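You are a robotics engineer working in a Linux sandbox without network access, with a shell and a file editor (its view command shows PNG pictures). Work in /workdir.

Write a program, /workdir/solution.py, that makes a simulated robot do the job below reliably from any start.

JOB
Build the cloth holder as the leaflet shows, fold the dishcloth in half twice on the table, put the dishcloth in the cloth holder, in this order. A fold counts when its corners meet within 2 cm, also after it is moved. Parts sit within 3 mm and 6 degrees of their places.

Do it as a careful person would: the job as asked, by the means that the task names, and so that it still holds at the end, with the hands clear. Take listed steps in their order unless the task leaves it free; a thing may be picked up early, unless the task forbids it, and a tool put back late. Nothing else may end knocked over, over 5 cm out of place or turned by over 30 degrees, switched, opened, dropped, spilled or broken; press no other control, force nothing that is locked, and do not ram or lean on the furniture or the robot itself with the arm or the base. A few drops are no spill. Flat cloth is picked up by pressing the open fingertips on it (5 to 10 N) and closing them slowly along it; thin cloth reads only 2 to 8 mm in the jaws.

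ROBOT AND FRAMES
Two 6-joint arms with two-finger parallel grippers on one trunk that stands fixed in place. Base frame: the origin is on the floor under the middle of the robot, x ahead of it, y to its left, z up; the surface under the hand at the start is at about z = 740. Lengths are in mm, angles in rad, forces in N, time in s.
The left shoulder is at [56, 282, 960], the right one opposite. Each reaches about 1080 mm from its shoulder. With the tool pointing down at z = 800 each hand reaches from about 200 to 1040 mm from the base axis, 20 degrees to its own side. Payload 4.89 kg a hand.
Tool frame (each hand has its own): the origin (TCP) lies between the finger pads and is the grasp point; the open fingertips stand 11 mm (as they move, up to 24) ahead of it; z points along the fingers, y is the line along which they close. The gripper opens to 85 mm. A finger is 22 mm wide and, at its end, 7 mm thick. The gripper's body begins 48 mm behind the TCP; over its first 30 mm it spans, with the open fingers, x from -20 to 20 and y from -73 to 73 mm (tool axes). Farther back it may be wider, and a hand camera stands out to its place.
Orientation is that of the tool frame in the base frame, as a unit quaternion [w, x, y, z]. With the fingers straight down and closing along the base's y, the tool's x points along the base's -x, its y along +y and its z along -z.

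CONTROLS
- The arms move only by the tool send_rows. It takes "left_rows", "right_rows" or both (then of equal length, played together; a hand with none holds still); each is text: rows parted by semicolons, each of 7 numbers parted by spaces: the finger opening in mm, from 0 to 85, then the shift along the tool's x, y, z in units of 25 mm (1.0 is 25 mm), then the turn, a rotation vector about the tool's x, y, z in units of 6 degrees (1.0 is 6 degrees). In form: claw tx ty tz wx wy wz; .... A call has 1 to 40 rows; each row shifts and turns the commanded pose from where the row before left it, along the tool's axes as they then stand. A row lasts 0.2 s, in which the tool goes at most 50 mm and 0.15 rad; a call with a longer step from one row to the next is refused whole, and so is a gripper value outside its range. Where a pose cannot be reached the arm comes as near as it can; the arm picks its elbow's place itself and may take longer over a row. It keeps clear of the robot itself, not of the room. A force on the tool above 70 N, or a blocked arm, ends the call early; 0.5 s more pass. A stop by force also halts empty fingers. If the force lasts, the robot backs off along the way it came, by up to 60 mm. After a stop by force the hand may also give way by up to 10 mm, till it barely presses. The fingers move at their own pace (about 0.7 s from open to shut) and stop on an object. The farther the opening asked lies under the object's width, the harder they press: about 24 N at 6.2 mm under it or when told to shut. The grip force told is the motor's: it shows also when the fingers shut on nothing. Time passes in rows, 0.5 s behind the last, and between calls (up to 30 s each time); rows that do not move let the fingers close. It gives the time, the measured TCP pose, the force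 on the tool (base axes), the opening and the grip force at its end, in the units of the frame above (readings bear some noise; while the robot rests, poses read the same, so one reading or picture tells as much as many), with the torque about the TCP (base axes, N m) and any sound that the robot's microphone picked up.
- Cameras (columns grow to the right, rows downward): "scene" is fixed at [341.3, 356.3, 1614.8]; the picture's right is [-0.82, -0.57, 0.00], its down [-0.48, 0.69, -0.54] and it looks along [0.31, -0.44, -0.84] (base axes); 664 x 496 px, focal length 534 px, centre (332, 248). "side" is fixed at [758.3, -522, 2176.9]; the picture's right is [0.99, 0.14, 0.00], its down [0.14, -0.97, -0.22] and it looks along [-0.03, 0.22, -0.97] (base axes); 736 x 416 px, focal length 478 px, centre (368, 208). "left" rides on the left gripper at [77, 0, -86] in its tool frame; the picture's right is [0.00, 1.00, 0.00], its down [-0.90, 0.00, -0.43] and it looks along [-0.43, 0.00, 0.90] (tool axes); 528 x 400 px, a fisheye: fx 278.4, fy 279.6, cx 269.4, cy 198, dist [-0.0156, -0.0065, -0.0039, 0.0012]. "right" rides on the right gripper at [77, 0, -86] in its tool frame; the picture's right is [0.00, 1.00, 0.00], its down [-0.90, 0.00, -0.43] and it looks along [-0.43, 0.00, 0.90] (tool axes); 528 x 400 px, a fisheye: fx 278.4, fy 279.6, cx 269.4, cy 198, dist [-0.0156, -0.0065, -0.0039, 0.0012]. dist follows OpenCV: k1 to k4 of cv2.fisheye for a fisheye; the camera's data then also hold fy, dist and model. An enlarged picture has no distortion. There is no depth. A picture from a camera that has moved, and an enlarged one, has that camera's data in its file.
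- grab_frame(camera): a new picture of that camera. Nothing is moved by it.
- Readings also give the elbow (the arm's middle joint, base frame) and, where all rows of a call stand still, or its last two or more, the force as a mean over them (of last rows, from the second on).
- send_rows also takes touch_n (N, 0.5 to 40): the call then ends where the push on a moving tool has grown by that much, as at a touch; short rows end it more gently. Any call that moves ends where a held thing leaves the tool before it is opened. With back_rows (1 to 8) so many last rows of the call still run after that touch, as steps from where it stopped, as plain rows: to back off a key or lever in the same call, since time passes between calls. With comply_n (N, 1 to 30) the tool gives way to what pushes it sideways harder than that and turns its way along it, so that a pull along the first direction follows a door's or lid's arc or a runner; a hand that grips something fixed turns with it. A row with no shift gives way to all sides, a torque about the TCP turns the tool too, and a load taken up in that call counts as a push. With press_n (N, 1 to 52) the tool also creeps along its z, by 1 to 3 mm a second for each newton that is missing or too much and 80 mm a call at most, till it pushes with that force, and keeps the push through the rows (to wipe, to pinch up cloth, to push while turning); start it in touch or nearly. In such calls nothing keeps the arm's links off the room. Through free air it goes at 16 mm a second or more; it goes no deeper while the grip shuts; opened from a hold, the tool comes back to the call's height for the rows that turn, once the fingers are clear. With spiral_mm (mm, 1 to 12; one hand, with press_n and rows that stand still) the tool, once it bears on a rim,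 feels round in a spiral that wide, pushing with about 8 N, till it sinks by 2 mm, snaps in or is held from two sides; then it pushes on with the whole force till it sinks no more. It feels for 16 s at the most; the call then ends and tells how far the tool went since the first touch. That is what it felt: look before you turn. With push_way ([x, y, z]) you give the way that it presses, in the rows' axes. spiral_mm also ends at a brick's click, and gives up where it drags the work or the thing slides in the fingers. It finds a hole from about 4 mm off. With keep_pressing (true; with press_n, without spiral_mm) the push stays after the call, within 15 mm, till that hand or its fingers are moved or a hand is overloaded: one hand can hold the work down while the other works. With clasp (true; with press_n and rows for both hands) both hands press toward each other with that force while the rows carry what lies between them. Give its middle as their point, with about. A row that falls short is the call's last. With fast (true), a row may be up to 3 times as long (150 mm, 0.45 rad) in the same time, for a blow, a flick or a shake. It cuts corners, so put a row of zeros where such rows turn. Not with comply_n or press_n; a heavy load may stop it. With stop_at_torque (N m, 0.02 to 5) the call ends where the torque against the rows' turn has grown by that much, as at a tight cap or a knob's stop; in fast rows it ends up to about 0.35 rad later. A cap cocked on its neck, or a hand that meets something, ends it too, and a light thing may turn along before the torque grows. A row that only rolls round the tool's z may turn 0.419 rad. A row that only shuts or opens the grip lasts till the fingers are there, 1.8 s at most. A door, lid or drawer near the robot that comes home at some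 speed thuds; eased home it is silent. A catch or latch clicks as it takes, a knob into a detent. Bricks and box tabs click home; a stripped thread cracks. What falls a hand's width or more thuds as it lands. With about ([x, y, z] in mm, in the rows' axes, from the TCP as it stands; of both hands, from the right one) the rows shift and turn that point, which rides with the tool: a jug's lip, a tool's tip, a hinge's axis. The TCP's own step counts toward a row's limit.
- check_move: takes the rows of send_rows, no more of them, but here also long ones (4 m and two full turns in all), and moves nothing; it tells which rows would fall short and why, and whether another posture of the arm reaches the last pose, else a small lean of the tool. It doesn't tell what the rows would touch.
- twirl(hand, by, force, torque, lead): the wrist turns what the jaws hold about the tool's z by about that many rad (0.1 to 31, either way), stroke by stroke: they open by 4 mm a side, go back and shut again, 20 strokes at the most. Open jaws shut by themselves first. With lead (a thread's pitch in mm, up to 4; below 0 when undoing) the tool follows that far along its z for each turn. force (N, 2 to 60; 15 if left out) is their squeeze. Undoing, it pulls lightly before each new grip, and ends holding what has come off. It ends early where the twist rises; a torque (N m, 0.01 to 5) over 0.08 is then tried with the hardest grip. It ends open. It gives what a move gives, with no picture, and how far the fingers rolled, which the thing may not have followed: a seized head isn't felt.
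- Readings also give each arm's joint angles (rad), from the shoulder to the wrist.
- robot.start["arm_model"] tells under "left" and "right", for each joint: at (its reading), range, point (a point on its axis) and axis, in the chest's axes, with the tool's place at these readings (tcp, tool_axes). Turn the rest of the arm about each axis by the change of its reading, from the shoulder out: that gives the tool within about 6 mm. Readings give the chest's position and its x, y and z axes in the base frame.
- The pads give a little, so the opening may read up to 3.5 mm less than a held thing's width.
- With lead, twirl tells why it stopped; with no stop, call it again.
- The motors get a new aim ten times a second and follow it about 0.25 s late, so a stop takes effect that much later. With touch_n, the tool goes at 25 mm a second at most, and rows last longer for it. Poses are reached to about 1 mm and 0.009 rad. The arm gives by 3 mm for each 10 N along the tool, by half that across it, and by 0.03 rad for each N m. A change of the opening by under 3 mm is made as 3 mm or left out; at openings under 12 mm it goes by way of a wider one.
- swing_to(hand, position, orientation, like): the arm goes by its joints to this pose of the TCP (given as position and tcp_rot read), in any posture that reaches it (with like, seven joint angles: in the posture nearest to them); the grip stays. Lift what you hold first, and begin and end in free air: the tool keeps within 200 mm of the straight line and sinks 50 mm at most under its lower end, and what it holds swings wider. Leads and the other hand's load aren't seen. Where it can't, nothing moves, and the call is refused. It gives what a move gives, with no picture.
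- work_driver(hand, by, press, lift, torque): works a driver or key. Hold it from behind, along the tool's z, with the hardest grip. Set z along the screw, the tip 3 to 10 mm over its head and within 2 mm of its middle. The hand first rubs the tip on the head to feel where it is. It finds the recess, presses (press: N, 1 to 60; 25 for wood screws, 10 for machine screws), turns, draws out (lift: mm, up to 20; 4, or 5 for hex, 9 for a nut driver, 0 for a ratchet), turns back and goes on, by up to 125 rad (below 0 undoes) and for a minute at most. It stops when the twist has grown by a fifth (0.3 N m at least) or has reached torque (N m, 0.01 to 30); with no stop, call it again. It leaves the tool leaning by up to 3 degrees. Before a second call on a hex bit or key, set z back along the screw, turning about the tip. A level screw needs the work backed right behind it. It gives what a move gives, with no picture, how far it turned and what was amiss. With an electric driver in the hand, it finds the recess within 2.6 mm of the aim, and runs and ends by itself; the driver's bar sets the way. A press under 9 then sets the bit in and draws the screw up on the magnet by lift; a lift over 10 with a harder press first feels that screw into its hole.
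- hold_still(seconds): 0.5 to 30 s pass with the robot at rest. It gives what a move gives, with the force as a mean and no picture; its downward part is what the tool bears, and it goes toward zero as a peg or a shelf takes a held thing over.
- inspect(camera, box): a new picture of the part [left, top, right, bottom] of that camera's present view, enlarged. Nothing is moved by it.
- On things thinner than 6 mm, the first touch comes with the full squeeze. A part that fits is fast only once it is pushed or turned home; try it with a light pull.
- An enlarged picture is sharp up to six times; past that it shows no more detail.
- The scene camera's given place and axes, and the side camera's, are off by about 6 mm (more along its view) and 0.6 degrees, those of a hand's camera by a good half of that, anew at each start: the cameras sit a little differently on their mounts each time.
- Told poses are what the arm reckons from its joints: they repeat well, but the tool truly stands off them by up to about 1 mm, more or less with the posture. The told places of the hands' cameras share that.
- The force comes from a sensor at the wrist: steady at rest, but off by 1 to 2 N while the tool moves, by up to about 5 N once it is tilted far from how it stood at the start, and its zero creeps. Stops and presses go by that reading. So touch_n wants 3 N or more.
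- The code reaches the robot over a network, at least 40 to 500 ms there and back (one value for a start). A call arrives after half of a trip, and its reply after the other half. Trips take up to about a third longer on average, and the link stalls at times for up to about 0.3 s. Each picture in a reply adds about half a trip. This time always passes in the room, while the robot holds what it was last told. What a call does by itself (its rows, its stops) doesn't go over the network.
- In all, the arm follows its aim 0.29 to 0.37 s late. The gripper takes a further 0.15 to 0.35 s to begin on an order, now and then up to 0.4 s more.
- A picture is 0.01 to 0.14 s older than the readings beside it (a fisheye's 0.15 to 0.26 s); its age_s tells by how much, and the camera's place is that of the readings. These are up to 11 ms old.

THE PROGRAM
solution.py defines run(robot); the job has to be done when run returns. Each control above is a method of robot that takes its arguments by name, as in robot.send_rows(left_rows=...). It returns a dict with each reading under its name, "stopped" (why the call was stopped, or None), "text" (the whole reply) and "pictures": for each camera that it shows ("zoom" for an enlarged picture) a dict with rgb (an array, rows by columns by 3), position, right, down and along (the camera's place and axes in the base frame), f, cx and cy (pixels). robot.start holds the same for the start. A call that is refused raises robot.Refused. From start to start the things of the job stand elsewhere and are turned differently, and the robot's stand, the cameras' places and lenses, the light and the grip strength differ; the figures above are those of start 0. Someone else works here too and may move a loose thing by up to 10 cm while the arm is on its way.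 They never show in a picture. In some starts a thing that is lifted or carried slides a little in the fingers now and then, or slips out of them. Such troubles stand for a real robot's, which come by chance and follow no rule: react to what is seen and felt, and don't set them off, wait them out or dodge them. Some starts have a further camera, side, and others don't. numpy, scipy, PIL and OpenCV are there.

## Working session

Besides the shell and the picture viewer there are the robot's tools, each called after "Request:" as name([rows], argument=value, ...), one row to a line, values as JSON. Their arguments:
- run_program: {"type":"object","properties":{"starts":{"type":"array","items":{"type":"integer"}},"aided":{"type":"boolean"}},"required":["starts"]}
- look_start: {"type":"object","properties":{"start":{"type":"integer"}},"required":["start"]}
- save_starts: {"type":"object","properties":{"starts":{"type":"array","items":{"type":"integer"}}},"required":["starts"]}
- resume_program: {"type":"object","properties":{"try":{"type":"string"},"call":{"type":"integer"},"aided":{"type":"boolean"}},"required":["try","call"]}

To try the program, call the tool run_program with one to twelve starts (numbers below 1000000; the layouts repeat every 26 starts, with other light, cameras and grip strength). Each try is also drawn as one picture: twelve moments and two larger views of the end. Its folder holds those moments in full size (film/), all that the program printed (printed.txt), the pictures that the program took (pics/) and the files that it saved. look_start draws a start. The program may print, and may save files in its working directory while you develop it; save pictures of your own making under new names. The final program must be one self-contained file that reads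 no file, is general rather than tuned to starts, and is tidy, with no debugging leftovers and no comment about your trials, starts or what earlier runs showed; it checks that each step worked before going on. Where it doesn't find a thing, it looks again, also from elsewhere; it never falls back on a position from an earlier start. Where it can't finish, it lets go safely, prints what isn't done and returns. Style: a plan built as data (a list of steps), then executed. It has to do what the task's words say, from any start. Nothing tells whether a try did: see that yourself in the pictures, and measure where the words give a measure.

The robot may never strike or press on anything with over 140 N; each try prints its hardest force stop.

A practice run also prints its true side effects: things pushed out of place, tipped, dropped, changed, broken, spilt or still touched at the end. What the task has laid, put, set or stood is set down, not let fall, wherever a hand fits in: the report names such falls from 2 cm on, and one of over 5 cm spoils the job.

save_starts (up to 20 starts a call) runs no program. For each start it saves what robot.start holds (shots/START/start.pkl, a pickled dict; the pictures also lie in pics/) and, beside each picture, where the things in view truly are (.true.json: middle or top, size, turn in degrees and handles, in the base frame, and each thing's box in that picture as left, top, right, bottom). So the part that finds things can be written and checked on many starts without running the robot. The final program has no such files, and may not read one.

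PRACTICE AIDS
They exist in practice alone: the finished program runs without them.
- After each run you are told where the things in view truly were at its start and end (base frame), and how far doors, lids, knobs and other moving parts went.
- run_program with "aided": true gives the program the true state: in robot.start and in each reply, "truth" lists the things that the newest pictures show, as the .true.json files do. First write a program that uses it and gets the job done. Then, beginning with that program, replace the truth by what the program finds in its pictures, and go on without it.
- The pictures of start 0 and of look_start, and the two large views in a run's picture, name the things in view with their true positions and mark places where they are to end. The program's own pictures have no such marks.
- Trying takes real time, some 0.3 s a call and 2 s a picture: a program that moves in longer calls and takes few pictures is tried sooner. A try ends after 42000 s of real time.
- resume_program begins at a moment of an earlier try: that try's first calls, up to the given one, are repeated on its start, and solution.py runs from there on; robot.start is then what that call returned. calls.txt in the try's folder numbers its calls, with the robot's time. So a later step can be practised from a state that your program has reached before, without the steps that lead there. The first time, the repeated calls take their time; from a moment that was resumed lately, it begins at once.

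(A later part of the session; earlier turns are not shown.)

```bash
cd /workdir && cat dev/src/b_vision.py
```

```text
# ---------------------------------------------------------------- the parts

BASE_HALF = 120.0
FLOOR = TABLE + 14          # the top of the holder's base
SOCKET = 104.0              # from the base's middle lines to its sockets
SOCKET_DEPTH = 14.0
CORNERS = ((1, 1), (-1, 1), (1, -1), (-1, -1))      # along the base's axes: back or front, left or right
POST_LENGTH = 68.0
POST_THICK = 40.0           # length of a post's thick end, on which the rails rest
BAR = 14.0                  # width and height of a rail, and a post's diameter
BOARD = TABLE + 10          # the top of the board that the parts come on
CLOTH_TOP = TABLE + 5
CLOTH_LEVELS = (CLOTH_TOP, TABLE + 14, TABLE + 25)      # of the top layer, by the number of folds
CLOTH_SIDE = 305.0
HEM = 5.0

LIGHT = (0.33, 0.33, 0.33)
TEAL = (-1.0, 0.5, 0.5)
STRIPE = (0.0, -1.0, 0.7)
ANY = (0.0, 0.0, 0.0)


def arc(middle, radius, tint, count, start=0.0, sweep=2 * np.pi):
    """Edge points along a level circle; each row holds a place, its normal and the tint that falls along it."""
    angles = start + sweep * (np.arange(count) + 0.5) / count
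    normals = np.column_stack([np.cos(angles), np.sin(angles), 0 * angles])
    return np.hstack([middle + abs(radius) * normals, np.sign(radius) * normals, np.tile(tint, (count, 1))])


def segment(start, end, normal, tint, count):
    return np.hstack([np.linspace(start, end, count), np.tile([*normal, *tint], (count, 1))])


def base_edges(eye):
    """The stripes and socket rims; the origin is the middle of the floor and x points to the back side."""
    edges = []
    for out, along in ((heading(a), heading(a + np.pi / 2)) for a in (-np.pi / 2, 0, np.pi / 2)):
        for sign in (-1, 1):
            side, end = (SOCKET + 6 * sign) * out, SOCKET * out + 86 * sign * along
            edges.append(segment(side - 80 * along, side + 80 * along, sign * out, STRIPE, 20))
            edges.append(segment(end - 3 * out, end + 3 * out, sign * along, STRIPE, 3))
    for x, y in CORNERS:
        edges += [arc((SOCKET * x, SOCKET * y, SOCKET_DEPTH), radius, LIGHT, 12) for radius in (11.2, -8.45)]
    return np.vstack(edges)


def bar_edges(eye, ends):
    """A rail's outline as seen from the eye; the origin is the middle of its top and x runs along it."""
    edges = np.vstack(ends + [segment((-90, 7 * y, -1), (90, 7 * y, -1), (0, y, 0), TEAL, 24) for y in (-1, 1)])
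    facing = np.sum((eye - edges[:, :3]) * edges[:, 3:6], axis=1) > 0
    edges[facing, 2] = -BAR - edges[facing, 2]
    return edges


def rail_edges(eye):
    """A rail that lies flat, with the holes in its ends."""
    ends = [arc((SOCKET * x, 0, -0.2), 10.5, TEAL, 20, np.arccos(x) - 2.2, 4.4) for x in (-1, 1)]
    return np.vstack([bar_edges(eye, ends)] + [arc((SOCKET * x, 0, 0), -6.2, LIGHT, 10) for x in (-1, 1)])


def tipped_rail_edges(eye):
    """A rail that lies on its side."""
    flanks = [segment((99 * x, 7 * y, 2), (109 * x, 7 * y, 2), (0, y, 0), TEAL, 20) for x, y in CORNERS]
    tips = [segment((115 * x, -5, -7), (115 * x, 5, -7), (x, 0, 0), TEAL, 8) for x in (-1, 1)]
    return bar_edges(eye, flanks + tips)


def post_edges(eye):
    """A post's outline as seen from the eye; the origin is its thick end and z runs along it."""
    front = bearing(eye)
    edges = []
    for side in (heading(front + np.pi / 2), heading(front - np.pi / 2)):
        edges.append(segment(4.5 * side + 46 * UP, 4.5 * side + 65 * UP, side, ANY, 5))
        edges.append(segment(7 * side + 14 * UP, 7 * side + 38 * UP, side, ANY, 4))
    edges.append(arc(POST_LENGTH * UP, 3.0, LIGHT, 14))
    edges.append(arc(POST_THICK * UP, 6.8, LIGHT, 16, front - 2.2, 4.4))
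    return np.vstack(edges)


class Part:
    """A rigid part's pose; play is how far a fit may shift and turn it along and about its own axes."""

    def __init__(self, edges, position, axes, play):
        self.edges, self.position, self.axes, self.play = edges, np.array(position, float), axes, np.array(play)
        self.support = 0.0

    def at(self, x, y=0.0, z=0.0):
        return self.position + self.axes @ (x, y, z)

    @property
    def yaw(self):
        return bearing(self.axes[:, 0])

    def nudged(self, change):
        change = change * self.play
        return self.position + self.axes @ change[:3], self.axes @ turn(change[3:])


def base_part(position, yaw):
    return Part(base_edges, at_height(position, FLOOR), turn(yaw * UP), (20, 20, 0, 0, 0, 0.2))


def rail_part(position, axes, edges=rail_edges):
    return Part(edges, position, axes, (20, 20, 8, 0.05, 0.1, 0.2))


def post_part(position, height_play=0):
    return Part(post_edges, position, np.eye(3), (20, 20, height_play, 0, 0, 0))


# ---------------------------------------------------------------- fitting parts to edges

def falls(profiles, tints):
    """How steeply each colour profile loses its tint or, without a tint, changes at all."""
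    slopes = -np.gradient(cv2.GaussianBlur(profiles, (9, 1), 1.5), axis=1)
    return np.where(tints.any(axis=1)[:, None], np.einsum('nkc,nc->nk', slopes, tints),
                    np.linalg.norm(slopes, axis=2) / np.sqrt(3))


class Trace:
    """The edges that one view shows near a part's outline."""

    def __init__(self, part, view, reach):
        edges = part.edges((view.eye - part.position) @ part.axes)
        points, normals = part.position + edges[:, :3] @ part.axes.T, edges[:, 3:6] @ part.axes.T
        offsets = np.linspace(-reach, reach, 31)
        profiles, seen = view.sample(points[:, None] + normals[:, None] * offsets[:, None])
        slopes = falls(profiles, edges[:, 6:])
        peaks = slopes.argmax(axis=1)
        crest = np.maximum(slopes - 0.5 * slopes.max(axis=1, keepdims=True), 1e-9)
        close = np.abs(np.arange(31) - peaks[:, None]) <= 6
        found = points + normals * np.average(np.tile(offsets, (len(edges), 1)), 1, crest * close)[:, None]
        contrast = np.sum(slopes * close, axis=1)
        keep = seen.all(axis=1) & (contrast > 6) & (peaks > 1) & (peaks < 29)
        self.view, self.model, self.in_view = view, edges[keep, :3], seen.all(axis=1).sum()
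        self.weights = np.sqrt(np.minimum(contrast[keep] / 30, 1))
        tangents = np.cross(part.axes[:, 2], normals)
        self.planes = unit(np.cross(view.local(found), view.local(found + tangents)))[keep]

    def misses(self, position, axes, mount=None):
        """By how many mm the outline misses the traced edges with the part at a pose."""
        return np.sum(self.view.local(position + self.model @ axes.T, mount) * self.planes, axis=1)


def fit(parts, views, reaches=(5, 3, 2), mount=None):
    """Moves parts onto the edges in the views; given a camera's mount, it corrects that as well."""
    mount_play = np.array([3, 3, 4, 0.006, 0.006, 0.006])
    for reach in reaches:
        traces = [[Trace(part, view, reach) for view in views] for part in parts]

        def misses(values):
            values = values.reshape(-1, 6)
            errors = np.concatenate([
                trace.misses(*part.nudged(change), values[-1] * mount_play if trace.view.mount is mount else None)
                * trace.weights for part, change, own in zip(parts, values, traces) for trace in own])
            tolerance = reach / 8
            return np.append(errors / (1 + (errors / tolerance) ** 2) ** 0.35, 0.3 * values)

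        start = np.append(np.zeros(6 * len(parts)), [] if mount is None else mount / mount_play)
        best = least_squares(misses, start, max_nfev=30).x.reshape(-1, 6)
        if mount is not None:
            mount[:] = best[-1] * mount_play
        for part, change, own in zip(parts, best, traces):
            part.position, part.axes = part.nudged(change)
            hits = sum(np.sum(np.abs(trace.misses(part.position, part.axes)) < 0.6) for trace in own)
            part.support = hits / max(sum(trace.in_view for trace in own), 30)


def best_fit(guesses, views):
    for guess in guesses:
        fit([guess], views, (7, 4, 2.5))
    return max(guesses, key=lambda guess: guess.support)


# ---------------------------------------------------------------- finding things by their colours

class Map:
    """What some views show of a level plane, on a grid whose rows run along x and columns along y."""

    def __init__(self, views, middle, half, grain, past_fingers=False):
        self.grain = grain
        self.corner = np.array(middle) - (*np.broadcast_to(half, 2), 0)
        rows, columns = np.indices(np.int32(2 * np.broadcast_to(half, 2) / grain))
        self.points = self.place(rows, columns)
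        self.rgb, self.seen = np.zeros(self.points.shape, np.float32), np.zeros(rows.shape, bool)
        nearest = np.full(rows.shape, np.inf)
        for view in views:
            rgb, seen = view.sample(self.points, past_fingers)
            distance = np.linalg.norm(self.points - view.eye, axis=2)
            use = seen & (distance < nearest)
            self.rgb[use], self.seen[use], nearest[use] = rgb[use], True, distance[use]
        logs = np.log(cv2.GaussianBlur(self.rgb, (0, 0), 0.6) + 12)
        red, yellow = logs[..., 0] - logs[..., 1], logs[..., 1] - logs[..., 2]
        self.dark = self.rgb.max(axis=2) < 40
        self.cloth = (red > 0.3) & (yellow > 0.65)
        self.wood = (red > 0.06) & (red < 0.32) & (yellow > 0.14) & (yellow < 0.5)
        self.stripe = (red > 0.09) & (red < 0.4) & (yellow < 0.7 * red)
        self.rail = red < -0.3
        self.slate = (abs(red + 0.13) < 0.08) & (abs(yellow + 0.14) < 0.08)
        self.grey = (abs(red) < 0.2) & (abs(yellow) < 0.3)
        self.table = (abs(red) < 0.06) & (abs(yellow) < 0.08) & ~self.dark

    def place(self, row, column):
        return self.corner + self.grain * np.stack([row, column, 0 * row], axis=-1)

    def matches(self, image, pattern, size, angles):
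        """For each cell, the best match of a pattern(along, across) with an image(angle), and that angle."""
        x, y = self.grain * (np.indices((2 * int(size / self.grain) + 1,) * 2) - int(size / self.grain))
        scores = np.array([cv2.filter2D(np.float32(image(a)), -1, np.float32(pattern(
            x * np.cos(a) + y * np.sin(a), y * np.cos(a) - x * np.sin(a))), borderType=cv2.BORDER_CONSTANT)
            for a in angles]) * self.grain ** 2
        return scores.max(axis=0), angles[scores.argmax(axis=0)]


def best_cell(scores):
    return np.unravel_index(scores.argmax(), scores.shape)


def largest_patch(mask):
    count, labels, stats, _ = cv2.connectedComponentsWithStats(np.uint8(mask))
    return labels == 1 + stats[1:, cv2.CC_STAT_AREA].argmax() if count > 1 else mask


def grown(mask, cells):
    return cv2.dilate(np.uint8(mask), np.ones((2 * cells + 1,) * 2)) > 0


def shrunk(mask, cells):
    return cv2.erode(np.uint8(mask), np.ones((2 * cells + 1,) * 2), borderValue=0) > 0


def wide_map(views):
    return Map(views, (750, 0, CLOTH_TOP), (450, 900), 4)


def spot_cloth(views):
    """The middle of as much of the cloth as the views show."""
    top = wide_map(views)
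    cloth = largest_patch(top.cloth)
    return top.points[cloth].mean(axis=0) if cloth.sum() * top.grain ** 2 > 70 ** 2 else None


def spot_board(views, table_edge):
    top = wide_map(views)
    board = largest_patch((top.slate | top.rail) & (top.points[..., 0] > table_edge + 15))
    return top.points[board].mean(axis=0) if board.sum() * top.grain ** 2 > 120 ** 2 else None


def table_white(view):
    """The colour that a view gives to the bare table round the cloth."""
    top = wide_map([view])
    cloth = largest_patch(top.cloth)
    colours = top.rgb[grown(cloth, 12) & ~grown(cloth, 4) & top.seen]
    greys = colours[np.ptp(np.log(colours + 12), axis=1) < 0.4]
    if len(greys) < 50:
        raise Trouble('the table round the cloth is not in view')
    return np.median(greys[greys[:, 2] >= np.median(greys[:, 2])], axis=0)


def find_base(views, middle, half):
    top = Map(views, at_height(middle, FLOOR), half, 3)
    evidence = np.where(top.wood | top.stripe, 1, np.where(top.cloth | top.rail | top.dark, 0, -1))
    scores, angles = top.matches(lambda _: evidence, lambda u, v: np.maximum(abs(u), abs(v)) < BASE_HALF,
                                 175, np.radians(np.arange(-45, 45, 1.5)))
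    cell = best_cell(scores)
    if scores[cell] < BASE_HALF ** 2:
        return None
    near = Map(views, top.points[cell], 180, 1.5)

    def bare_front(yaw):
        u, v, _ = np.moveaxis((near.points - top.points[cell]) @ turn(yaw * UP), -1, 0)
        band = (abs(u + SOCKET) < 9) & (abs(v) < 80)
        return near.wood[band].mean() - 2 * near.stripe[band].mean() + 0.1 * np.cos(yaw)

    yaw = max(angles[cell] + np.arange(-1, 3) * np.pi / 2, key=bare_front)
    base = best_fit([base_part(top.points[cell] + turn(yaw * UP) @ (x, y, 0), yaw)
                     for x, y in ((0, 0), (9, 0), (-9, 0), (0, 9), (0, -9))], views)
    return base if base.support > 0.2 else None


def find_rails(views, middle, half):
    top = Map(views, middle, half, 2)
    left_over, rails = top.rail.copy(), []
    for _ in range(3):
        scores, angles = top.matches(lambda _: left_over + 0.05 * ~top.seen,
                                     lambda u, v: (abs(u) < 114) * np.clip(8 - abs(v), 0, 2) / 2,
                                     118, np.radians(np.arange(-90, 90, 2)))
        cell = best_cell(cv2.GaussianBlur(scores, (0, 0), 1))
        if scores[cell] < 110 * BAR:
            break
        rail = rail_part(top.points[cell], turn(angles[cell] * UP))
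        local = (top.points - rail.position) @ rail.axes
        left_over &= (abs(local[..., 0]) > 122) | (abs(local[..., 1]) > 10)
        rails.append(rail)
    return rails


def peaks(scores, least, spacing, count):
    """The cells of the highest local maxima of a score."""
    cells = np.argwhere((scores >= cv2.dilate(scores, np.ones((spacing, spacing)))) & (scores > least))
    return sorted(map(tuple, cells), key=lambda cell: -scores[cell])[:count]


def find_standing_posts(views, middle, half, least_support=0.5):
    """Posts that stand on the level of a point, the clearest first."""
    top = Map(views, middle, half, 1.5)
    edges = post_edges(heading(0))
    scores, counts = np.zeros(top.seen.shape), np.zeros(top.seen.shape)
    for view in views:
        front = unit((view.eye - top.points) * (1, 1, 0) + 1e-6)
        frames = np.stack([front, np.cross(UP, front), np.broadcast_to(UP, front.shape)], axis=-1)
        for edge in edges:
            (inside, seen), (outside, _) = (view.sample(top.points + frames @ (edge[:3] + side * edge[3:6]))
                                            for side in (-1.1, 1.1))
            step = inside - outside
            contrast = step @ edge[6:] if edge[6:].any() else np.abs(step).mean(axis=2)
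            scores += seen * np.tanh(contrast / 15)
            counts += seen
    scores /= np.maximum(counts, 0.7 * len(views) * len(edges))
    posts = [post_part(top.points[cell], 8) for cell in peaks(scores, 0.9 * least_support, 15, 8)]
    for post in posts:
        fit([post], views, (2.5, 2))
    return sorted((post for post in posts if post.support > least_support), key=lambda post: -post.support)


def find_lying_posts(views, middle, half):
    """The middles and bearings of posts that lie near a point; each is a grey gleam between dark flanks."""
    top = Map(views, at_height(middle, TABLE + 14), half, 1.5)
    shine = np.log(cv2.GaussianBlur(top.rgb.min(axis=2), (0, 0), 0.7) + 12)

    def gleam(angle):
        across = heading(angle + np.pi / 2)[:2] / top.grain
        flanks = [ndimage.shift(shine, side * across, order=1) for side in (-6, 6)]
        return np.clip(4 * (shine - np.maximum(*flanks)), 0, 1) * top.grey

    def pattern(u, v):
        return np.clip(2.5 - abs(v), 0, 1) * ((abs(u) < 32) - 1.5 * (abs(abs(u) - 47) < 8)) / 256

    scores, angles = top.matches(gleam, pattern, 56, np.radians(np.arange(-90, 90, 4)))
    scores = cv2.GaussianBlur(scores, (0, 0), 0.8) * shrunk(top.seen, 24)
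    return [(top.points[cell], angles[cell]) for cell in peaks(scores, 0.58, 25, 6)]


def find_post_on_cloth(view, middle):
    """The thick end of a post that lies in the midst of the cloth, and the bearing from there to its thin end."""
    top = Map([view], at_height(middle, CLOTH_TOP + BAR / 2), 55, 0.5)
    points = top.points[largest_patch(top.seen & ~top.cloth)]
    if not 400 < len(points) * top.grain ** 2 < 1200:
        return None
    centre = points.mean(axis=0)
    along = np.linalg.svd(points - centre, full_matrices=False)[2][0]
    run = (points - centre) @ along
    to_middle = along * (run.max() + run.min()) / 2
    return centre + to_middle - unit(to_middle) * POST_LENGTH / 2, bearing(to_middle)


def find_table_edge(views, behind):
    """The x of the table's front edge before a point on the table."""
    top = Map(views, at_height(behind - (150, 0, 0), TABLE), (150, 200), 1)
    share = top.table.sum(axis=1) / np.maximum(top.seen.sum(axis=1), 50)
    in_view = top.seen.sum(axis=1) > 100
    rise = np.convolve(share, np.repeat([1, -1], 8) / 8, 'same') * (np.convolve(in_view, np.ones(17), 'same') > 16)
    return top.points[rise.argmax(), 0, 0] if rise.max() > 0.3 else None


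class Sheet:
    """The top layer of the cloth; each side runs from a corner to the next, and dark hems mark the open side."""

    ORDER = ((-1, 1), (-1, -1), (1, -1), (1, 1))      # near left, near right, far right, far left

    def __init__(self, outline, open_side):
        self.outline, self.open_side = outline, open_side
        yaw = wrap(np.radians(cv2.minAreaRect(np.float32(outline[:, :2]))[2]), np.pi / 2)
        self.corners = np.array([self.corner(turn(yaw * UP) * (x, y, 1)) for x, y in self.ORDER])
        self.middle = self.corners.mean(axis=0)
        self.yaw = bearing(self.corners[0] - self.corners[1]) - np.pi / 2
        self.sides = flat_distance(self.corners.T, np.roll(self.corners, -1, axis=0).T)

    def corner(self, outward):
        """Where the outer sides of the hem meet, at the corner that lies along two outward axes."""
        local = self.outline @ outward
        rough = local[np.argmax(local[:, 0] + local[:, 1])]
        back = rough - local
        lines = []
        for axis in (0, 1):
            run, depth = back[:, 1 - axis], back[:, axis]
            use = (run > 5) & (run < 40) & (abs(depth) < 0.7 * run)
            lines.append(np.polyfit(run[use], depth[use] - HEM, 1) if use.sum() > 8 else (0, -HEM))
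        meeting = np.linalg.solve([[1, -lines[0][0]], [-lines[1][0], 1]], [lines[0][1], lines[1][1]])
        return outward @ (rough - (*meeting, 0))


def cloth_outline(top, least_side):
    """The rows and columns of the cells round the largest piece of cloth on a map."""
    mask = cv2.morphologyEx(np.uint8(top.cloth), cv2.MORPH_OPEN, np.ones((5, 5)))
    outline = max(cv2.findContours(mask, cv2.RETR_EXTERNAL, cv2.CHAIN_APPROX_NONE)[0],
                  key=cv2.contourArea, default=None)
    if outline is None or cv2.contourArea(outline) < least_side ** 2:
        return None
    return outline[:, 0, 1], outline[:, 0, 0]


def find_cloth(views, middle, half):
    """The cloth's top layer at the level of a point, if all of it is in view."""
    top = Map(views, middle, half, 1)
    cells = cloth_outline(top, 80)
    if cells is None or not shrunk(top.seen, 2)[cells].all():
        return None
    points = top.points[cells]
    darkest = cv2.erode(cv2.GaussianBlur(top.rgb[..., 0], (0, 0), 1), np.ones((11, 11)))[cells]
    inward = np.cross(UP, np.roll(points, -1, axis=0) - np.roll(points, 1, axis=0))
    return Sheet(points, bearing(darkest @ inward))


def follow_corner(view, expected, index):
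    """Where a corner of the cloth lies now; it counts as lying where expected unless it is seen close by."""
    top = Map([view], expected, 55, 1, past_fingers=True)
    cells = cloth_outline(top, 25)
    corner = expected if cells is None else Sheet(top.points[cells], 0).corners[index]
    return corner if flat_distance(corner, expected) < 30 else expected
```

View /workdir/runs/081_start1171/film.png

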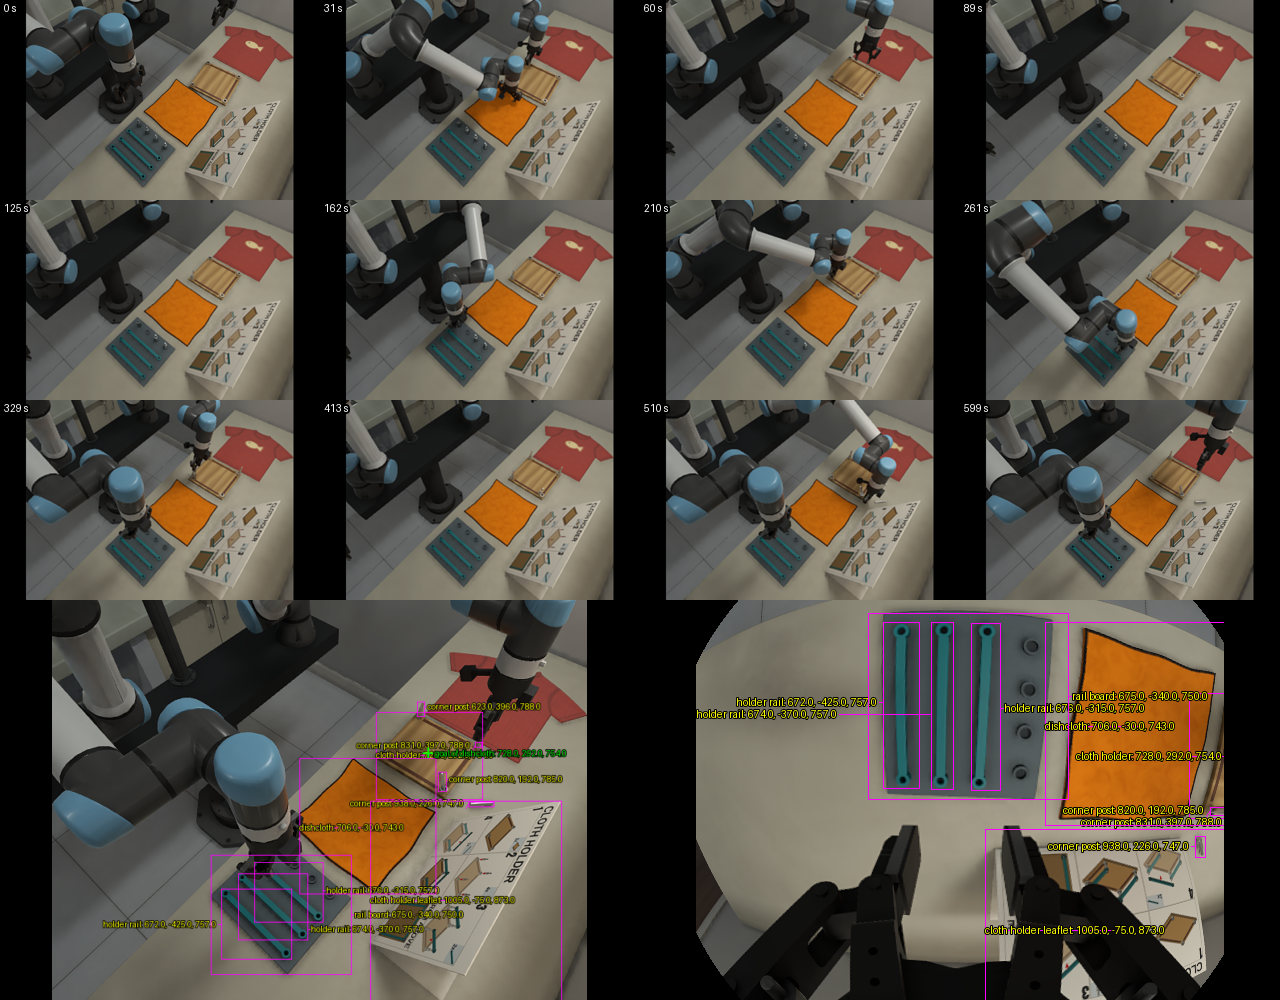

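```bash
cd /workdir && ls runs/081_start1171/pics | grep png | tr '\n' ' '; echo; sed -n '140,330p' runs/081_start1171/calls.txt | cut -c1-170
```

```text
000_left.png 000_right.png 000_scene.png 000_side.png 002_left.png 003_right.png 005_left.png 006_right.png 009_zoom.png 024_zoom.png 030_zoom.png 034_zoom.png 037_zoom.png 039_zoom.png 042_zoom.png 046_zoom.png 048_zoom.png 051_zoom.png 055_zoom.png 058_zoom.png 060_zoom.png 068_zoom.png 075_zoom.png 085_zoom.png 087_zoom.png 089_zoom.png 093_zoom.png 099_zoom.png 105_zoom.png 107_zoom.png 110_zoom.png 117_zoom.png 127_zoom.png 132_zoom.png 142_zoom.png 145_zoom.png 147_zoom.png 154_zoom.png 165_zoom.png 168_zoom.png 176_zoom.png 178_zoom.png 180_zoom.png 182_zoom.png 185_zoom.png 193_zoom.png 195_zoom.png 198_zoom.png 214_zoom.png 233_zoom.png 238_zoom.png 250_zoom.png 253_zoom.png 255_zoom.png 257_zoom.png 259_zoom.png 261_zoom.png 298_zoom.png 300_zoom.png 302_zoom.png 304_zoom.png 306_zoom.png 308_zoom.png 310_zoom.png 312_zoom.png 314_zoom.png 316_zoom.png 318_zoom.png 321_zoom.png 323_zoom.png 325_zoom.png 327_zoom.png 329_zoom.png 331_zoom.png 333_zoom.png 335_zoom.png 337_zoom.png 339_zoom.png 341_zoom.png 343_zoom.png 346_zoom.png 
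140 308.0 s send_rows
141 309.7 s send_rows
142 311.6 s send_rows
143 313.2 s send_rows
144 315.9 s send_rows
145 316.0 s inspect
146 318.0 s send_rows
147 318.1 s inspect
148 322.6 s send_rows
149 322.7 s inspect
150 325.7 s send_rows
151 325.8 s inspect
152 328.7 s send_rows
153 328.8 s inspect
154 329.9 s send_rows
155 332.9 s send_rows
156 334.6 s send_rows
157 337.6 s send_rows
158 339.1 s send_rows
159 340.4 s send_rows
160 342.8 s send_rows
161 342.8 s inspect
162 344.7 s send_rows
163 344.8 s inspect
164 347.9 s send_rows
165 348.0 s inspect
166 351.1 s send_rows
167 354.0 s send_rows
168 355.1 s send_rows
169 356.2 s send_rows
170 357.2 s send_rows
171 358.9 s send_rows
172 359.9 s send_rows
173 363.4 s send_rows
174 366.5 s send_rows
175 369.2 s send_rows
176 370.5 s send_rows
177 375.7 s send_rows
178 376.6 s send_rows
179 381.1 s send_rows
180 381.2 s inspect
181 385.6 s send_rows
182 388.3 s send_rows
183 389.2 s send_rows
184 391.7 s send_rows
185 395.3 s send_rows
186 397.4 s send_rows
187 398.6 s send_rows
188 400.4 s send_rows
189 401.5 s send_rows
190 403.2 s send_rows
191 405.2 s send_rows
192 406.8 s send_rows
193 407.7 s send_rows
194 413.0 s send_rows
195 413.9 s send_rows
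196 419.2 s send_rows
197 419.2 s inspect
198 421.2 s send_rows
199 424.1 s send_rows
200 426.1 s send_rows
201 429.2 s send_rows
202 429.3 s inspect
203 430.5 s send_rows
204 431.6 s send_rows
205 432.9 s send_rows
206 434.1 s send_rows
207 435.8 s send_rows
208 440.8 s send_rows
209 456.6 s send_rows
210 458.1 s send_rows
211 459.9 s send_rows
212 460.0 s inspect
213 461.0 s send_rows
214 463.4 s send_rows
215 463.6 s inspect
216 465.4 s send_rows
217 465.5 s inspect
218 470.0 s send_rows
219 470.1 s inspect
220 473.0 s send_rows
221 473.0 s inspect
222 475.9 s send_rows
223 476.0 s inspect
224 478.2 s send_rows
225 482.1 s send_rows
226 483.3 s send_rows
227 484.5 s send_rows
228 485.4 s send_rows
229 487.2 s send_rows
230 488.7 s send_rows
231 490.9 s send_rows
232 494.8 s send_rows
233 495.9 s send_rows
234 497.1 s send_rows
235 498.1 s send_rows
236 499.6 s send_rows
237 501.2 s send_rows
238 503.3 s send_rows
239 507.2 s send_rows
240 508.4 s send_rows
241 509.5 s send_rows
242 510.5 s send_rows
243 512.0 s send_rows
244 513.4 s send_rows
245 517.5 s send_rows
246 520.3 s send_rows
247 521.4 s send_rows
248 522.9 s send_rows
249 524.4 s send_rows
250 526.6 s send_rows
251 529.5 s send_rows
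252 530.4 s send_rows
253 532.0 s send_rows
254 533.3 s send_rows
255 535.2 s send_rows
256 538.8 s send_rows
257 538.9 s inspect
258 540.8 s send_rows
259 540.8 s inspect
260 543.3 s send_rows
261 543.4 s inspect
262 546.4 s send_rows
263 546.4 s inspect
264 549.2 s send_rows
265 549.3 s inspect
266 551.2 s send_rows
267 551.3 s inspect
268 553.7 s send_rows
269 553.8 s inspect
270 556.8 s send_rows
271 556.8 s inspect
272 559.7 s send_rows
273 559.8 s inspect
274 561.7 s send_rows
275 561.8 s inspect
276 564.2 s send_rows
277 564.3 s inspect
278 567.2 s send_rows
279 567.3 s inspect
280 570.1 s send_rows
281 570.2 s inspect
282 572.1 s send_rows
283 572.2 s inspect
284 574.6 s send_rows
285 574.7 s inspect
286 577.6 s send_rows
287 577.7 s inspect
288 580.6 s send_rows
289 580.7 s inspect
290 582.6 s send_rows
291 582.7 s inspect
292 585.1 s send_rows
293 585.2 s inspect
294 588.1 s send_rows
295 588.2 s inspect
296 591.0 s send_rows
297 591.1 s inspect
298 593.0 s send_rows
299 593.1 s inspect
300 595.6 s send_rows
301 595.7 s inspect
302 598.6 s send_rows
303 598.7 s inspect
```

```bash
cd /workdir/dev && cat tile.py && P=../runs/081_start1171/pics && python tile.py /tmp/a.png 5 300 $P/142_zoom.png $P/145_zoom.png $P/147_zoom.png $P/154_zoom.png $P/165_zoom.png $P/168_zoom.png $P/176_zoom.png $P/178_zoom.png $P/180_zoom.png $P/182_zoom.png $P/185_zoom.png $P/193_zoom.png $P/195_zoom.png $P/198_zoom.png $P/214_zoom.png $P/233_zoom.png $P/238_zoom.png $P/250_zoom.png $P/253_zoom.png $P/255_zoom.png $P/257_zoom.png $P/259_zoom.png $P/261_zoom.png $P/298_zoom.png $P/304_zoom.png
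```

```text
import sys,cv2,numpy as np,os
def tile(files,out,cols=3,w=None):
    ims=[cv2.imread(f) if isinstance(f,str) else f for f in files]
    if w: ims=[cv2.resize(i,(w,int(i.shape[0]*w/i.shape[1])),interpolation=cv2.INTER_AREA) for i in ims]
    H=max(i.shape[0] for i in ims);W=max(i.shape[1] for i in ims)
    rows=(len(ims)+cols-1)//cols
    o=np.zeros((rows*H,cols*W,3),np.uint8)
    for k,i in enumerate(ims):
        i=i.copy()
        if isinstance(files[k],str): cv2.putText(i,os.path.basename(files[k])[:-4],(3,14),0,.45,(0,255,255),1)
        o[k//cols*H:k//cols*H+i.shape[0],k%cols*W:k%cols*W+i.shape[1]]=i
    cv2.imwrite(out,o)
if __name__=='__main__':
    tile(sys.argv[4:],sys.argv[1],int(sys.argv[2]),int(sys.argv[3]))
```

View /tmp/a.png

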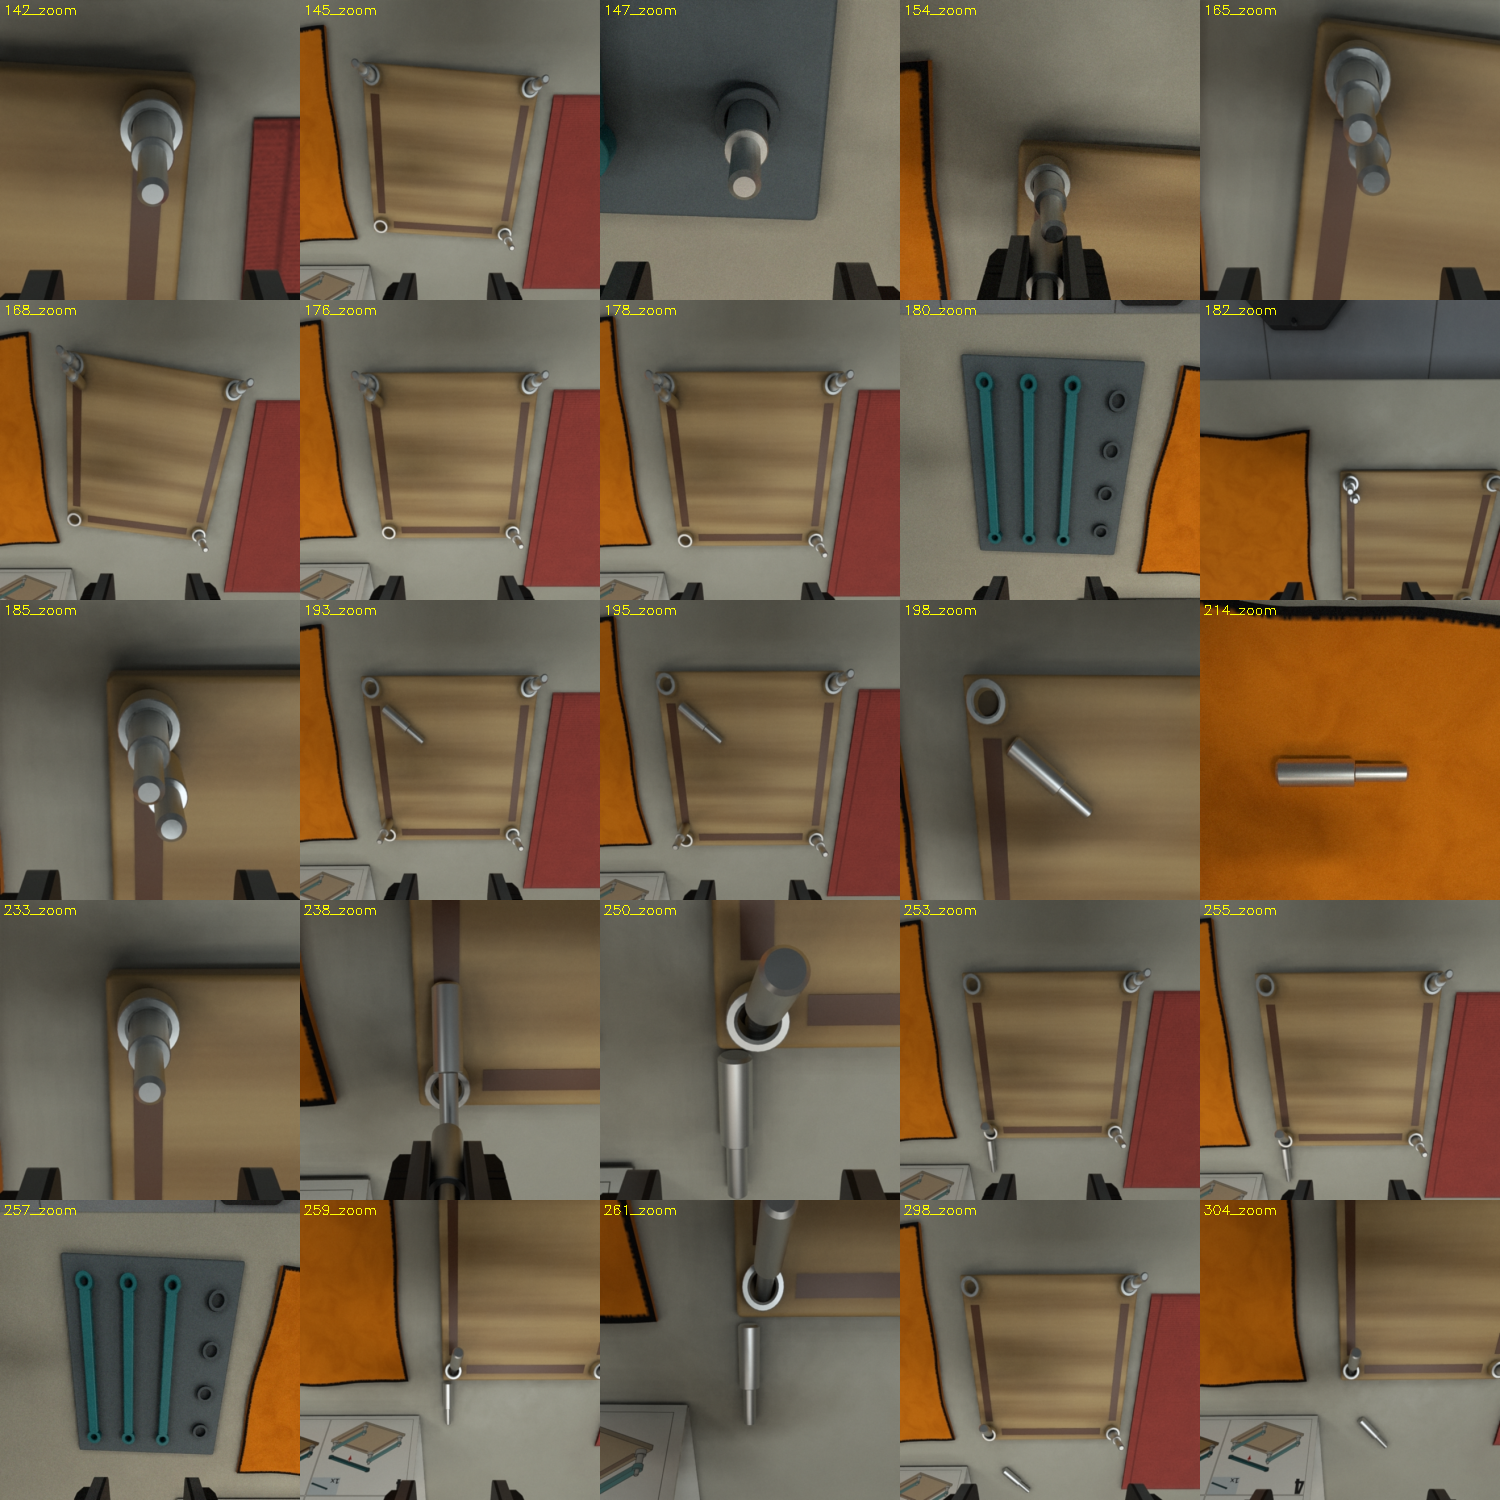

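```bash
cd /workdir/dev && P=../runs/081_start1171/pics && python tile.py /tmp/a.png 5 280 $P/051_zoom.png $P/055_zoom.png $P/058_zoom.png $P/060_zoom.png $P/068_zoom.png $P/075_zoom.png $P/085_zoom.png $P/087_zoom.png $P/089_zoom.png $P/093_zoom.png $P/099_zoom.png $P/105_zoom.png $P/107_zoom.png $P/110_zoom.png $P/117_zoom.png $P/127_zoom.png $P/132_zoom.png $P/142_zoom.png $P/145_zoom.png; sed -n '55,145p' ../runs/081_start1171/calls.txt | tr '\n' ';' | sed 's/ s send_rows//g'
```

```text
55 117.5;56 118.8;57 124.8;58 129.3;59 129.3 s inspect;60 130.3;61 133.3;62 135.0;63 136.7;64 138.1;65 139.5;66 141.4;67 141.5 s inspect;68 143.4;69 143.4 s inspect;70 147.9;71 148.0 s inspect;72 152.2;73 156.2;74 156.3 s inspect;75 158.3;76 162.2;77 163.9;78 169.2;79 169.3 s inspect;80 170.5;81 173.2;82 174.5;83 176.2;84 176.3 s inspect;85 178.7;86 178.8 s inspect;87 182.8;88 182.9 s inspect;89 184.1;90 187.0;91 188.7;92 192.3;93 196.4;94 196.5 s inspect;95 197.7;96 199.5;97 201.2;98 210.4;99 211.7;100 217.7;101 221.7;102 221.8 s inspect;103 222.8;104 225.8;105 227.5;106 230.0;107 230.1 s inspect;108 231.3;109 233.0;110 234.1;111 235.2;112 236.9;113 241.5;114 242.8;115 244.6;116 244.6 s inspect;117 247.0;118 247.1 s inspect;119 251.4;120 251.4 s inspect;121 252.5;122 255.4;123 257.1;124 260.7;125 264.8;126 264.9 s inspect;127 266.1;128 267.3;129 269.1;130 277.4;131 286.4;132 287.8;133 293.7;134 297.7;135 297.7 s inspect;136 298.8;137 301.1;138 301.2 s inspect;139 304.4;140 308.0;141 309.7;142 311.6;143 313.2;144 315.9;145 316.0 s inspect;
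```

View /tmp/a.png

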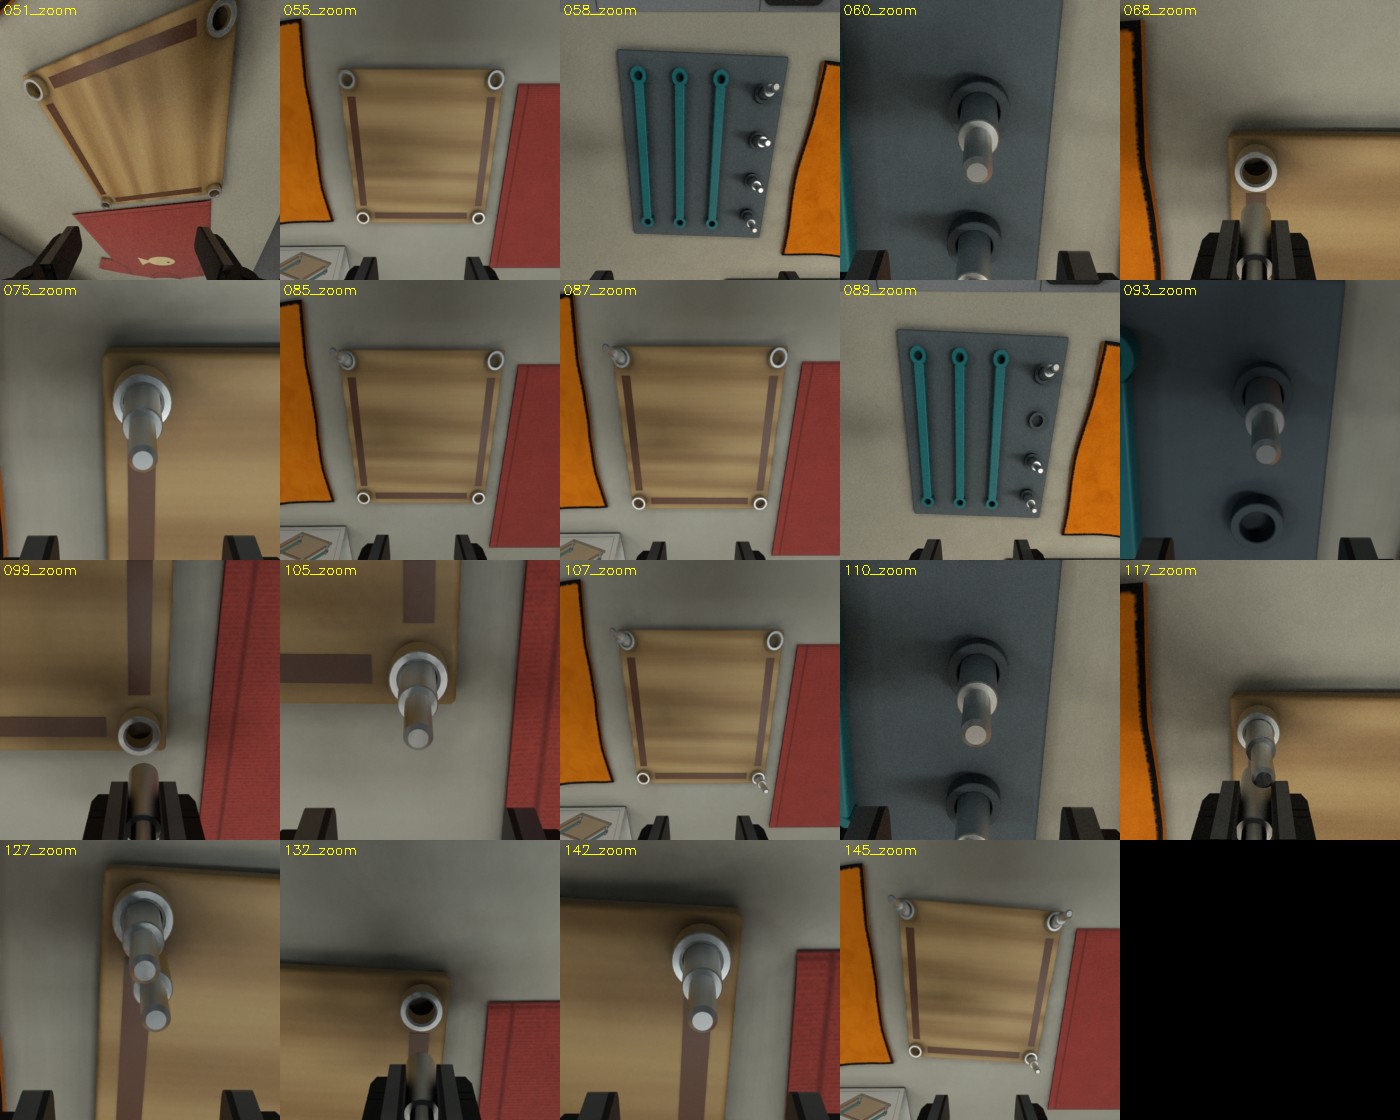

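```bash
cd /workdir/dev && cat mk.sh hook.py tap.py lg.py nobuild.py nocloth.py ed.py; echo ------; cat cl.py; echo -----; cat drop.py
```

```text
#!/bin/sh
cd /workdir
if [ "$1" = final ]; then cat dev/src/*.py > solution.py; else cat dev/src/*.py dev/tap.py dev/hook.py "$@" > solution.py; fi
python3 -m pyflakes solution.py 2>/dev/null; python3 -c "compile(open('solution.py').read(),'s','exec')"; wc -l solution.py

_run=run; _carry=carry_out; _fit=fit; _T=None
def carry_out(bench,name,*a):
    _T.tag=name
    r=bench.arms.robot; bench.arms.robot=None; fv=bench.arms.first_view
    try: _T.note('state',_pk.dumps(_plain(bench)))
    finally: bench.arms.robot=r
    return _carry(bench,name,*a)
def _plain(b):
    a=b.arms
    return dict(edge=b.edge,board=b.board,base=b.base and (b.base.position,b.base.yaw),home=b.home and (b.home.position,b.home.yaw),cloth=b.cloth and b.cloth.outline,open=b.cloth and b.cloth.open_side,mount=a.mount,white=a.white,claw=a.claw,filled=b.filled,railed=b.railed,camera=a.camera,shoulder=a.shoulder,
        extra={k:v for k,v in vars(b).items() if k in('corners','stack','folds','hem_yaw')})
def fit(parts,views,*a,**k):
    before=[p.position.copy() for p in parts]
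    _fit(parts,views,*a,**k)
    import sys
    for p,b in zip(parts,before): _T.note('fit',dict(by=sys._getframe(1).f_code.co_name,kind=p.edges.__name__,pos=p.position,axes=p.axes,sup=p.support,moved=p.position-b))
def run(robot):
    global _T
    _T=Tap(robot); _run(_T); _T.tag='end'; _T.hold_still(seconds=0.5); print('wall',round(_tm.time()-_T._t))
_find_cloth=find_cloth
def find_cloth(views,middle,half):
    s=_find_cloth(views,middle,half)
    _T.note('cloth',dict(corners=s and s.corners,open=s and s.open_side,middle=middle,mount=views[0].mount.copy(),folds=None))
    return s


# ---- dev-only logging
import pickle as _pk, time as _tm
np.set_printoptions(precision=1, suppress=True, linewidth=200)
class Tap:
    def __init__(s, robot):
        s._r=robot; s.start=robot.start; s.Refused=robot.Refused; s._f=open('log.pkl','wb'); s.n=0; s.truth=robot.start.get('truth'); s.tag=''; s._t=_tm.time()
        s._put('start',{},robot.start)
    def _put(s,name,k,o):
        d={a:b for a,b in o.items() if a!='pictures'}
        d['pictures']={c:{a:b for a,b in p.items() if a!='rgb'} for c,p in (o.get('pictures') or {}).items()}
        _pk.dump(dict(n=s.n,name=name,args=k,reply=d,tag=s.tag,wall=_tm.time()-s._t),s._f); s._f.flush()
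    def note(s,tag,data):
        _pk.dump(dict(n=s.n,name='note',tag=tag,data=data),s._f); s._f.flush()
    def true(s,name): return [t for t in (s.truth or []) if t['name']==name and 'centre' in t]
    def __getattr__(s,name):
        f=getattr(s._r,name)
        def g(**k):
            o=f(**k); s.n+=1; s._put(name,k,o)
            if o.get('truth'): s.truth=o['truth']
            return o
        return g
import pickle,glob,cv2,numpy as np,sys,os
from scipy.spatial.transform import Rotation
np.set_printoptions(precision=1, suppress=True, linewidth=220)
def load(run):
    if not os.path.isdir(run): run=sorted(glob.glob(f'/workdir/runs/*{run}'))[-1]
    out=[]
    with open(run+'/log.pkl','rb') as f:
        while True:
            try: e=pickle.load(f)
            except EOFError: break
            e['run']=run; out.append(e)
    F=sorted((f for f in glob.glob(run+'/pics/*.png') if not os.path.basename(f).startswith('000_')),key=lambda f:int(os.path.basename(f).split('_')[0]))
    P=[e for e in out if e['name'] in('inspect','grab_frame')]
    for e,f in zip(P[::-1],F[::-1]): e['file']=f
    return out
def pic(e,cam=None):
    P=e['reply']['pictures']; cam=cam or next(iter(P))
    return dict(P[cam],rgb=cv2.imread(e.get('file') or f"{e['run']}/pics/000_{cam}.png")[...,::-1].copy())
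def pics(L,tag=None,cam=None): return [e for e in L if e['name'] in('inspect','grab_frame') and (tag is None or e['tag']==tag) and (cam is None or e['args']['camera']==cam)]
def true(e,name): return [t for t in e['reply'].get('truth') or [] if t['name']==name and 'centre' in t]
def pose(e,h):
    r=e['reply']; w,x,y,z=r[h+'_tcp_rot']; return np.array(r[h+'_position']),Rotation.from_quat([x,y,z,w]).as_matrix()
def extra(r): return {k:v for k,v in r.items() if not k.startswith(('left_','right_','chest','left joints','right joints','stopped in','stops so far')) and k not in('text','truth','pictures','time_s','arm_model') and v is not None}
def events(L,lo=0,hi=1e9,allc=False):
    last={}
    for e in L:
        if e['name']=='note': continue
        r=e['reply']; ch=[]
        for t in r.get('truth') or []:
            if 'centre' not in t: continue
            k=(t['name'],tuple(t['centre']),t.get('yaw'),t.get('tilt'))
            if k not in last and e['n']>0: ch.append(f"{t['name'].split()[-1]}{[int(v) for v in t['centre']]} y{t.get('yaw')} t{t.get('tilt')}")
            last[k]=1
        if lo<=e['n']<=hi and (ch or allc or r.get('stopped')):
            hs=[h for h in('left','right') if h+'_rows' in e['args']]
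            s=' '.join(f"{h[0]}{np.array(r[h+'_position'])} w{r[h+'_width']} F{np.array(r[h+'_wrist_force'])}" for h in hs if h+'_position' in r)
            x=extra(r) if e['name']=='send_rows' else ''
            print(e['n'],e['tag'][:18],e['name'][:4],r.get('time_s'),s,'|',*ch,str(x)[:260] if x else '')
if __name__=='__main__':
    a=sys.argv; events(load(a[1]),int(a[2]) if len(a)>2 else 0,int(a[3]) if len(a)>3 else 1e9,len(a)>4)

PLAN[:]=[s for s in PLAN if s[1] not in (fit_post,fit_rail)]

PLAN[:]=[s for s in PLAN if s[1] not in (first_fold,second_fold,stow_cloth,turn_cloth)]
def sub(f,a,b,n=1):
    f=f if '/' in f else __import__('glob').glob('/workdir/dev/src/'+f+'*')[0]
    s=open(f).read(); assert s.count(a)>=1,(f,a); assert n==0 or s.count(a)==1,('many',f,a); open(f,'w').write(s.replace(a,b))
------
from lg import *
def own(e):
    t=true(e,'dishcloth'); return np.array(t[0]['own_corners']) if t else None
def fmt(C): return ' '.join('(%d,%d,%d)'%tuple(c-(0,0,740)) for c in np.round(C))
if __name__=='__main__':
  for run in sys.argv[1:]:
    L=load(run); print('==',run); last=None; C=None
    for e in L:
        if e['name']=='note':
            if e['tag']=='cloth' and e['data']['corners'] is not None and on: print('     seen',fmt(e['data']['corners']))
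            continue
        on=e['tag'].startswith(('fold','lay','end','turn')); r=e['reply']; C=own(e)
        if not on: last=C; continue
        hs=[h for h in('left','right') if h+'_rows' in e['args']]
        if C is not None and (last is None or np.abs(C-last).max()>1.5) or (r.get('stopped') and 'as much' not in r['stopped']):
            print(e['n'],' '.join('%s(%d,%d,%d)w%.1f'%(h[0],*(np.array(r[h+'_position'])-(0,0,740)),r[h+'_width']) for h in hs),'|',fmt(C) if C is not None else '',r.get('stopped') if 'as much' not in (r.get('stopped') or 'as much') else '')
            last=C
-----

def scatter(bench):
    arms=bench.arms; rng=np.random.default_rng(int(bench.edge*1000))
    spare_post(bench); P=sorted(bench.posts,key=lambda p:p.position[0])[:4]; c=bench.cloth.middle
    goals=[bench.base.at(-50,-50), bench.base.at(-40,-155), c+(0,-60,0), P[3].position+(-60,-40,0)]
    if rng.random()<.5: goals[3]=np.array([bench.edge+260,bench.board[1]-190,0])
    for post,goal in zip(P,goals):
        post=check_post(bench,'right',post.position); grasp=post.at(0,0,POST_GRIP)
        arms.move('right',grasp+52*UP,pointing_down()); arms.move('right',grasp,step=15); arms.grip(['right'],[20,0])
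        arms.travel('right',at_height(goal,TABLE+95),pointing_down(0,0.3,rng.uniform(0,6.28)),TABLE+95 if goal is not goals[0] else TRAVEL)
        arms.grip(['right'],[40,40]); arms.rise('right')
    arms.robot.hold_still(seconds=1)
    for t in _T.true('corner post'):
        p=at_height(t['centre'],BOARD); h=bench.nearer_hand(p); print(t['centre'],t['yaw'],t['tilt'])
        _T.tag='far'; q=p+(*rng.uniform(-70,70,2),0); arms.look(h,q,.48*380,380); _T.note('place',q)
        _T.tag='near'; arms.look(h,p,60,220); _T.note('place',p)
PLAN[4:]=[('scatter',scatter),('set the back left post',lambda b:b.arms.robot.hold_still(seconds=.5))]
ATTEMPTS=2
```

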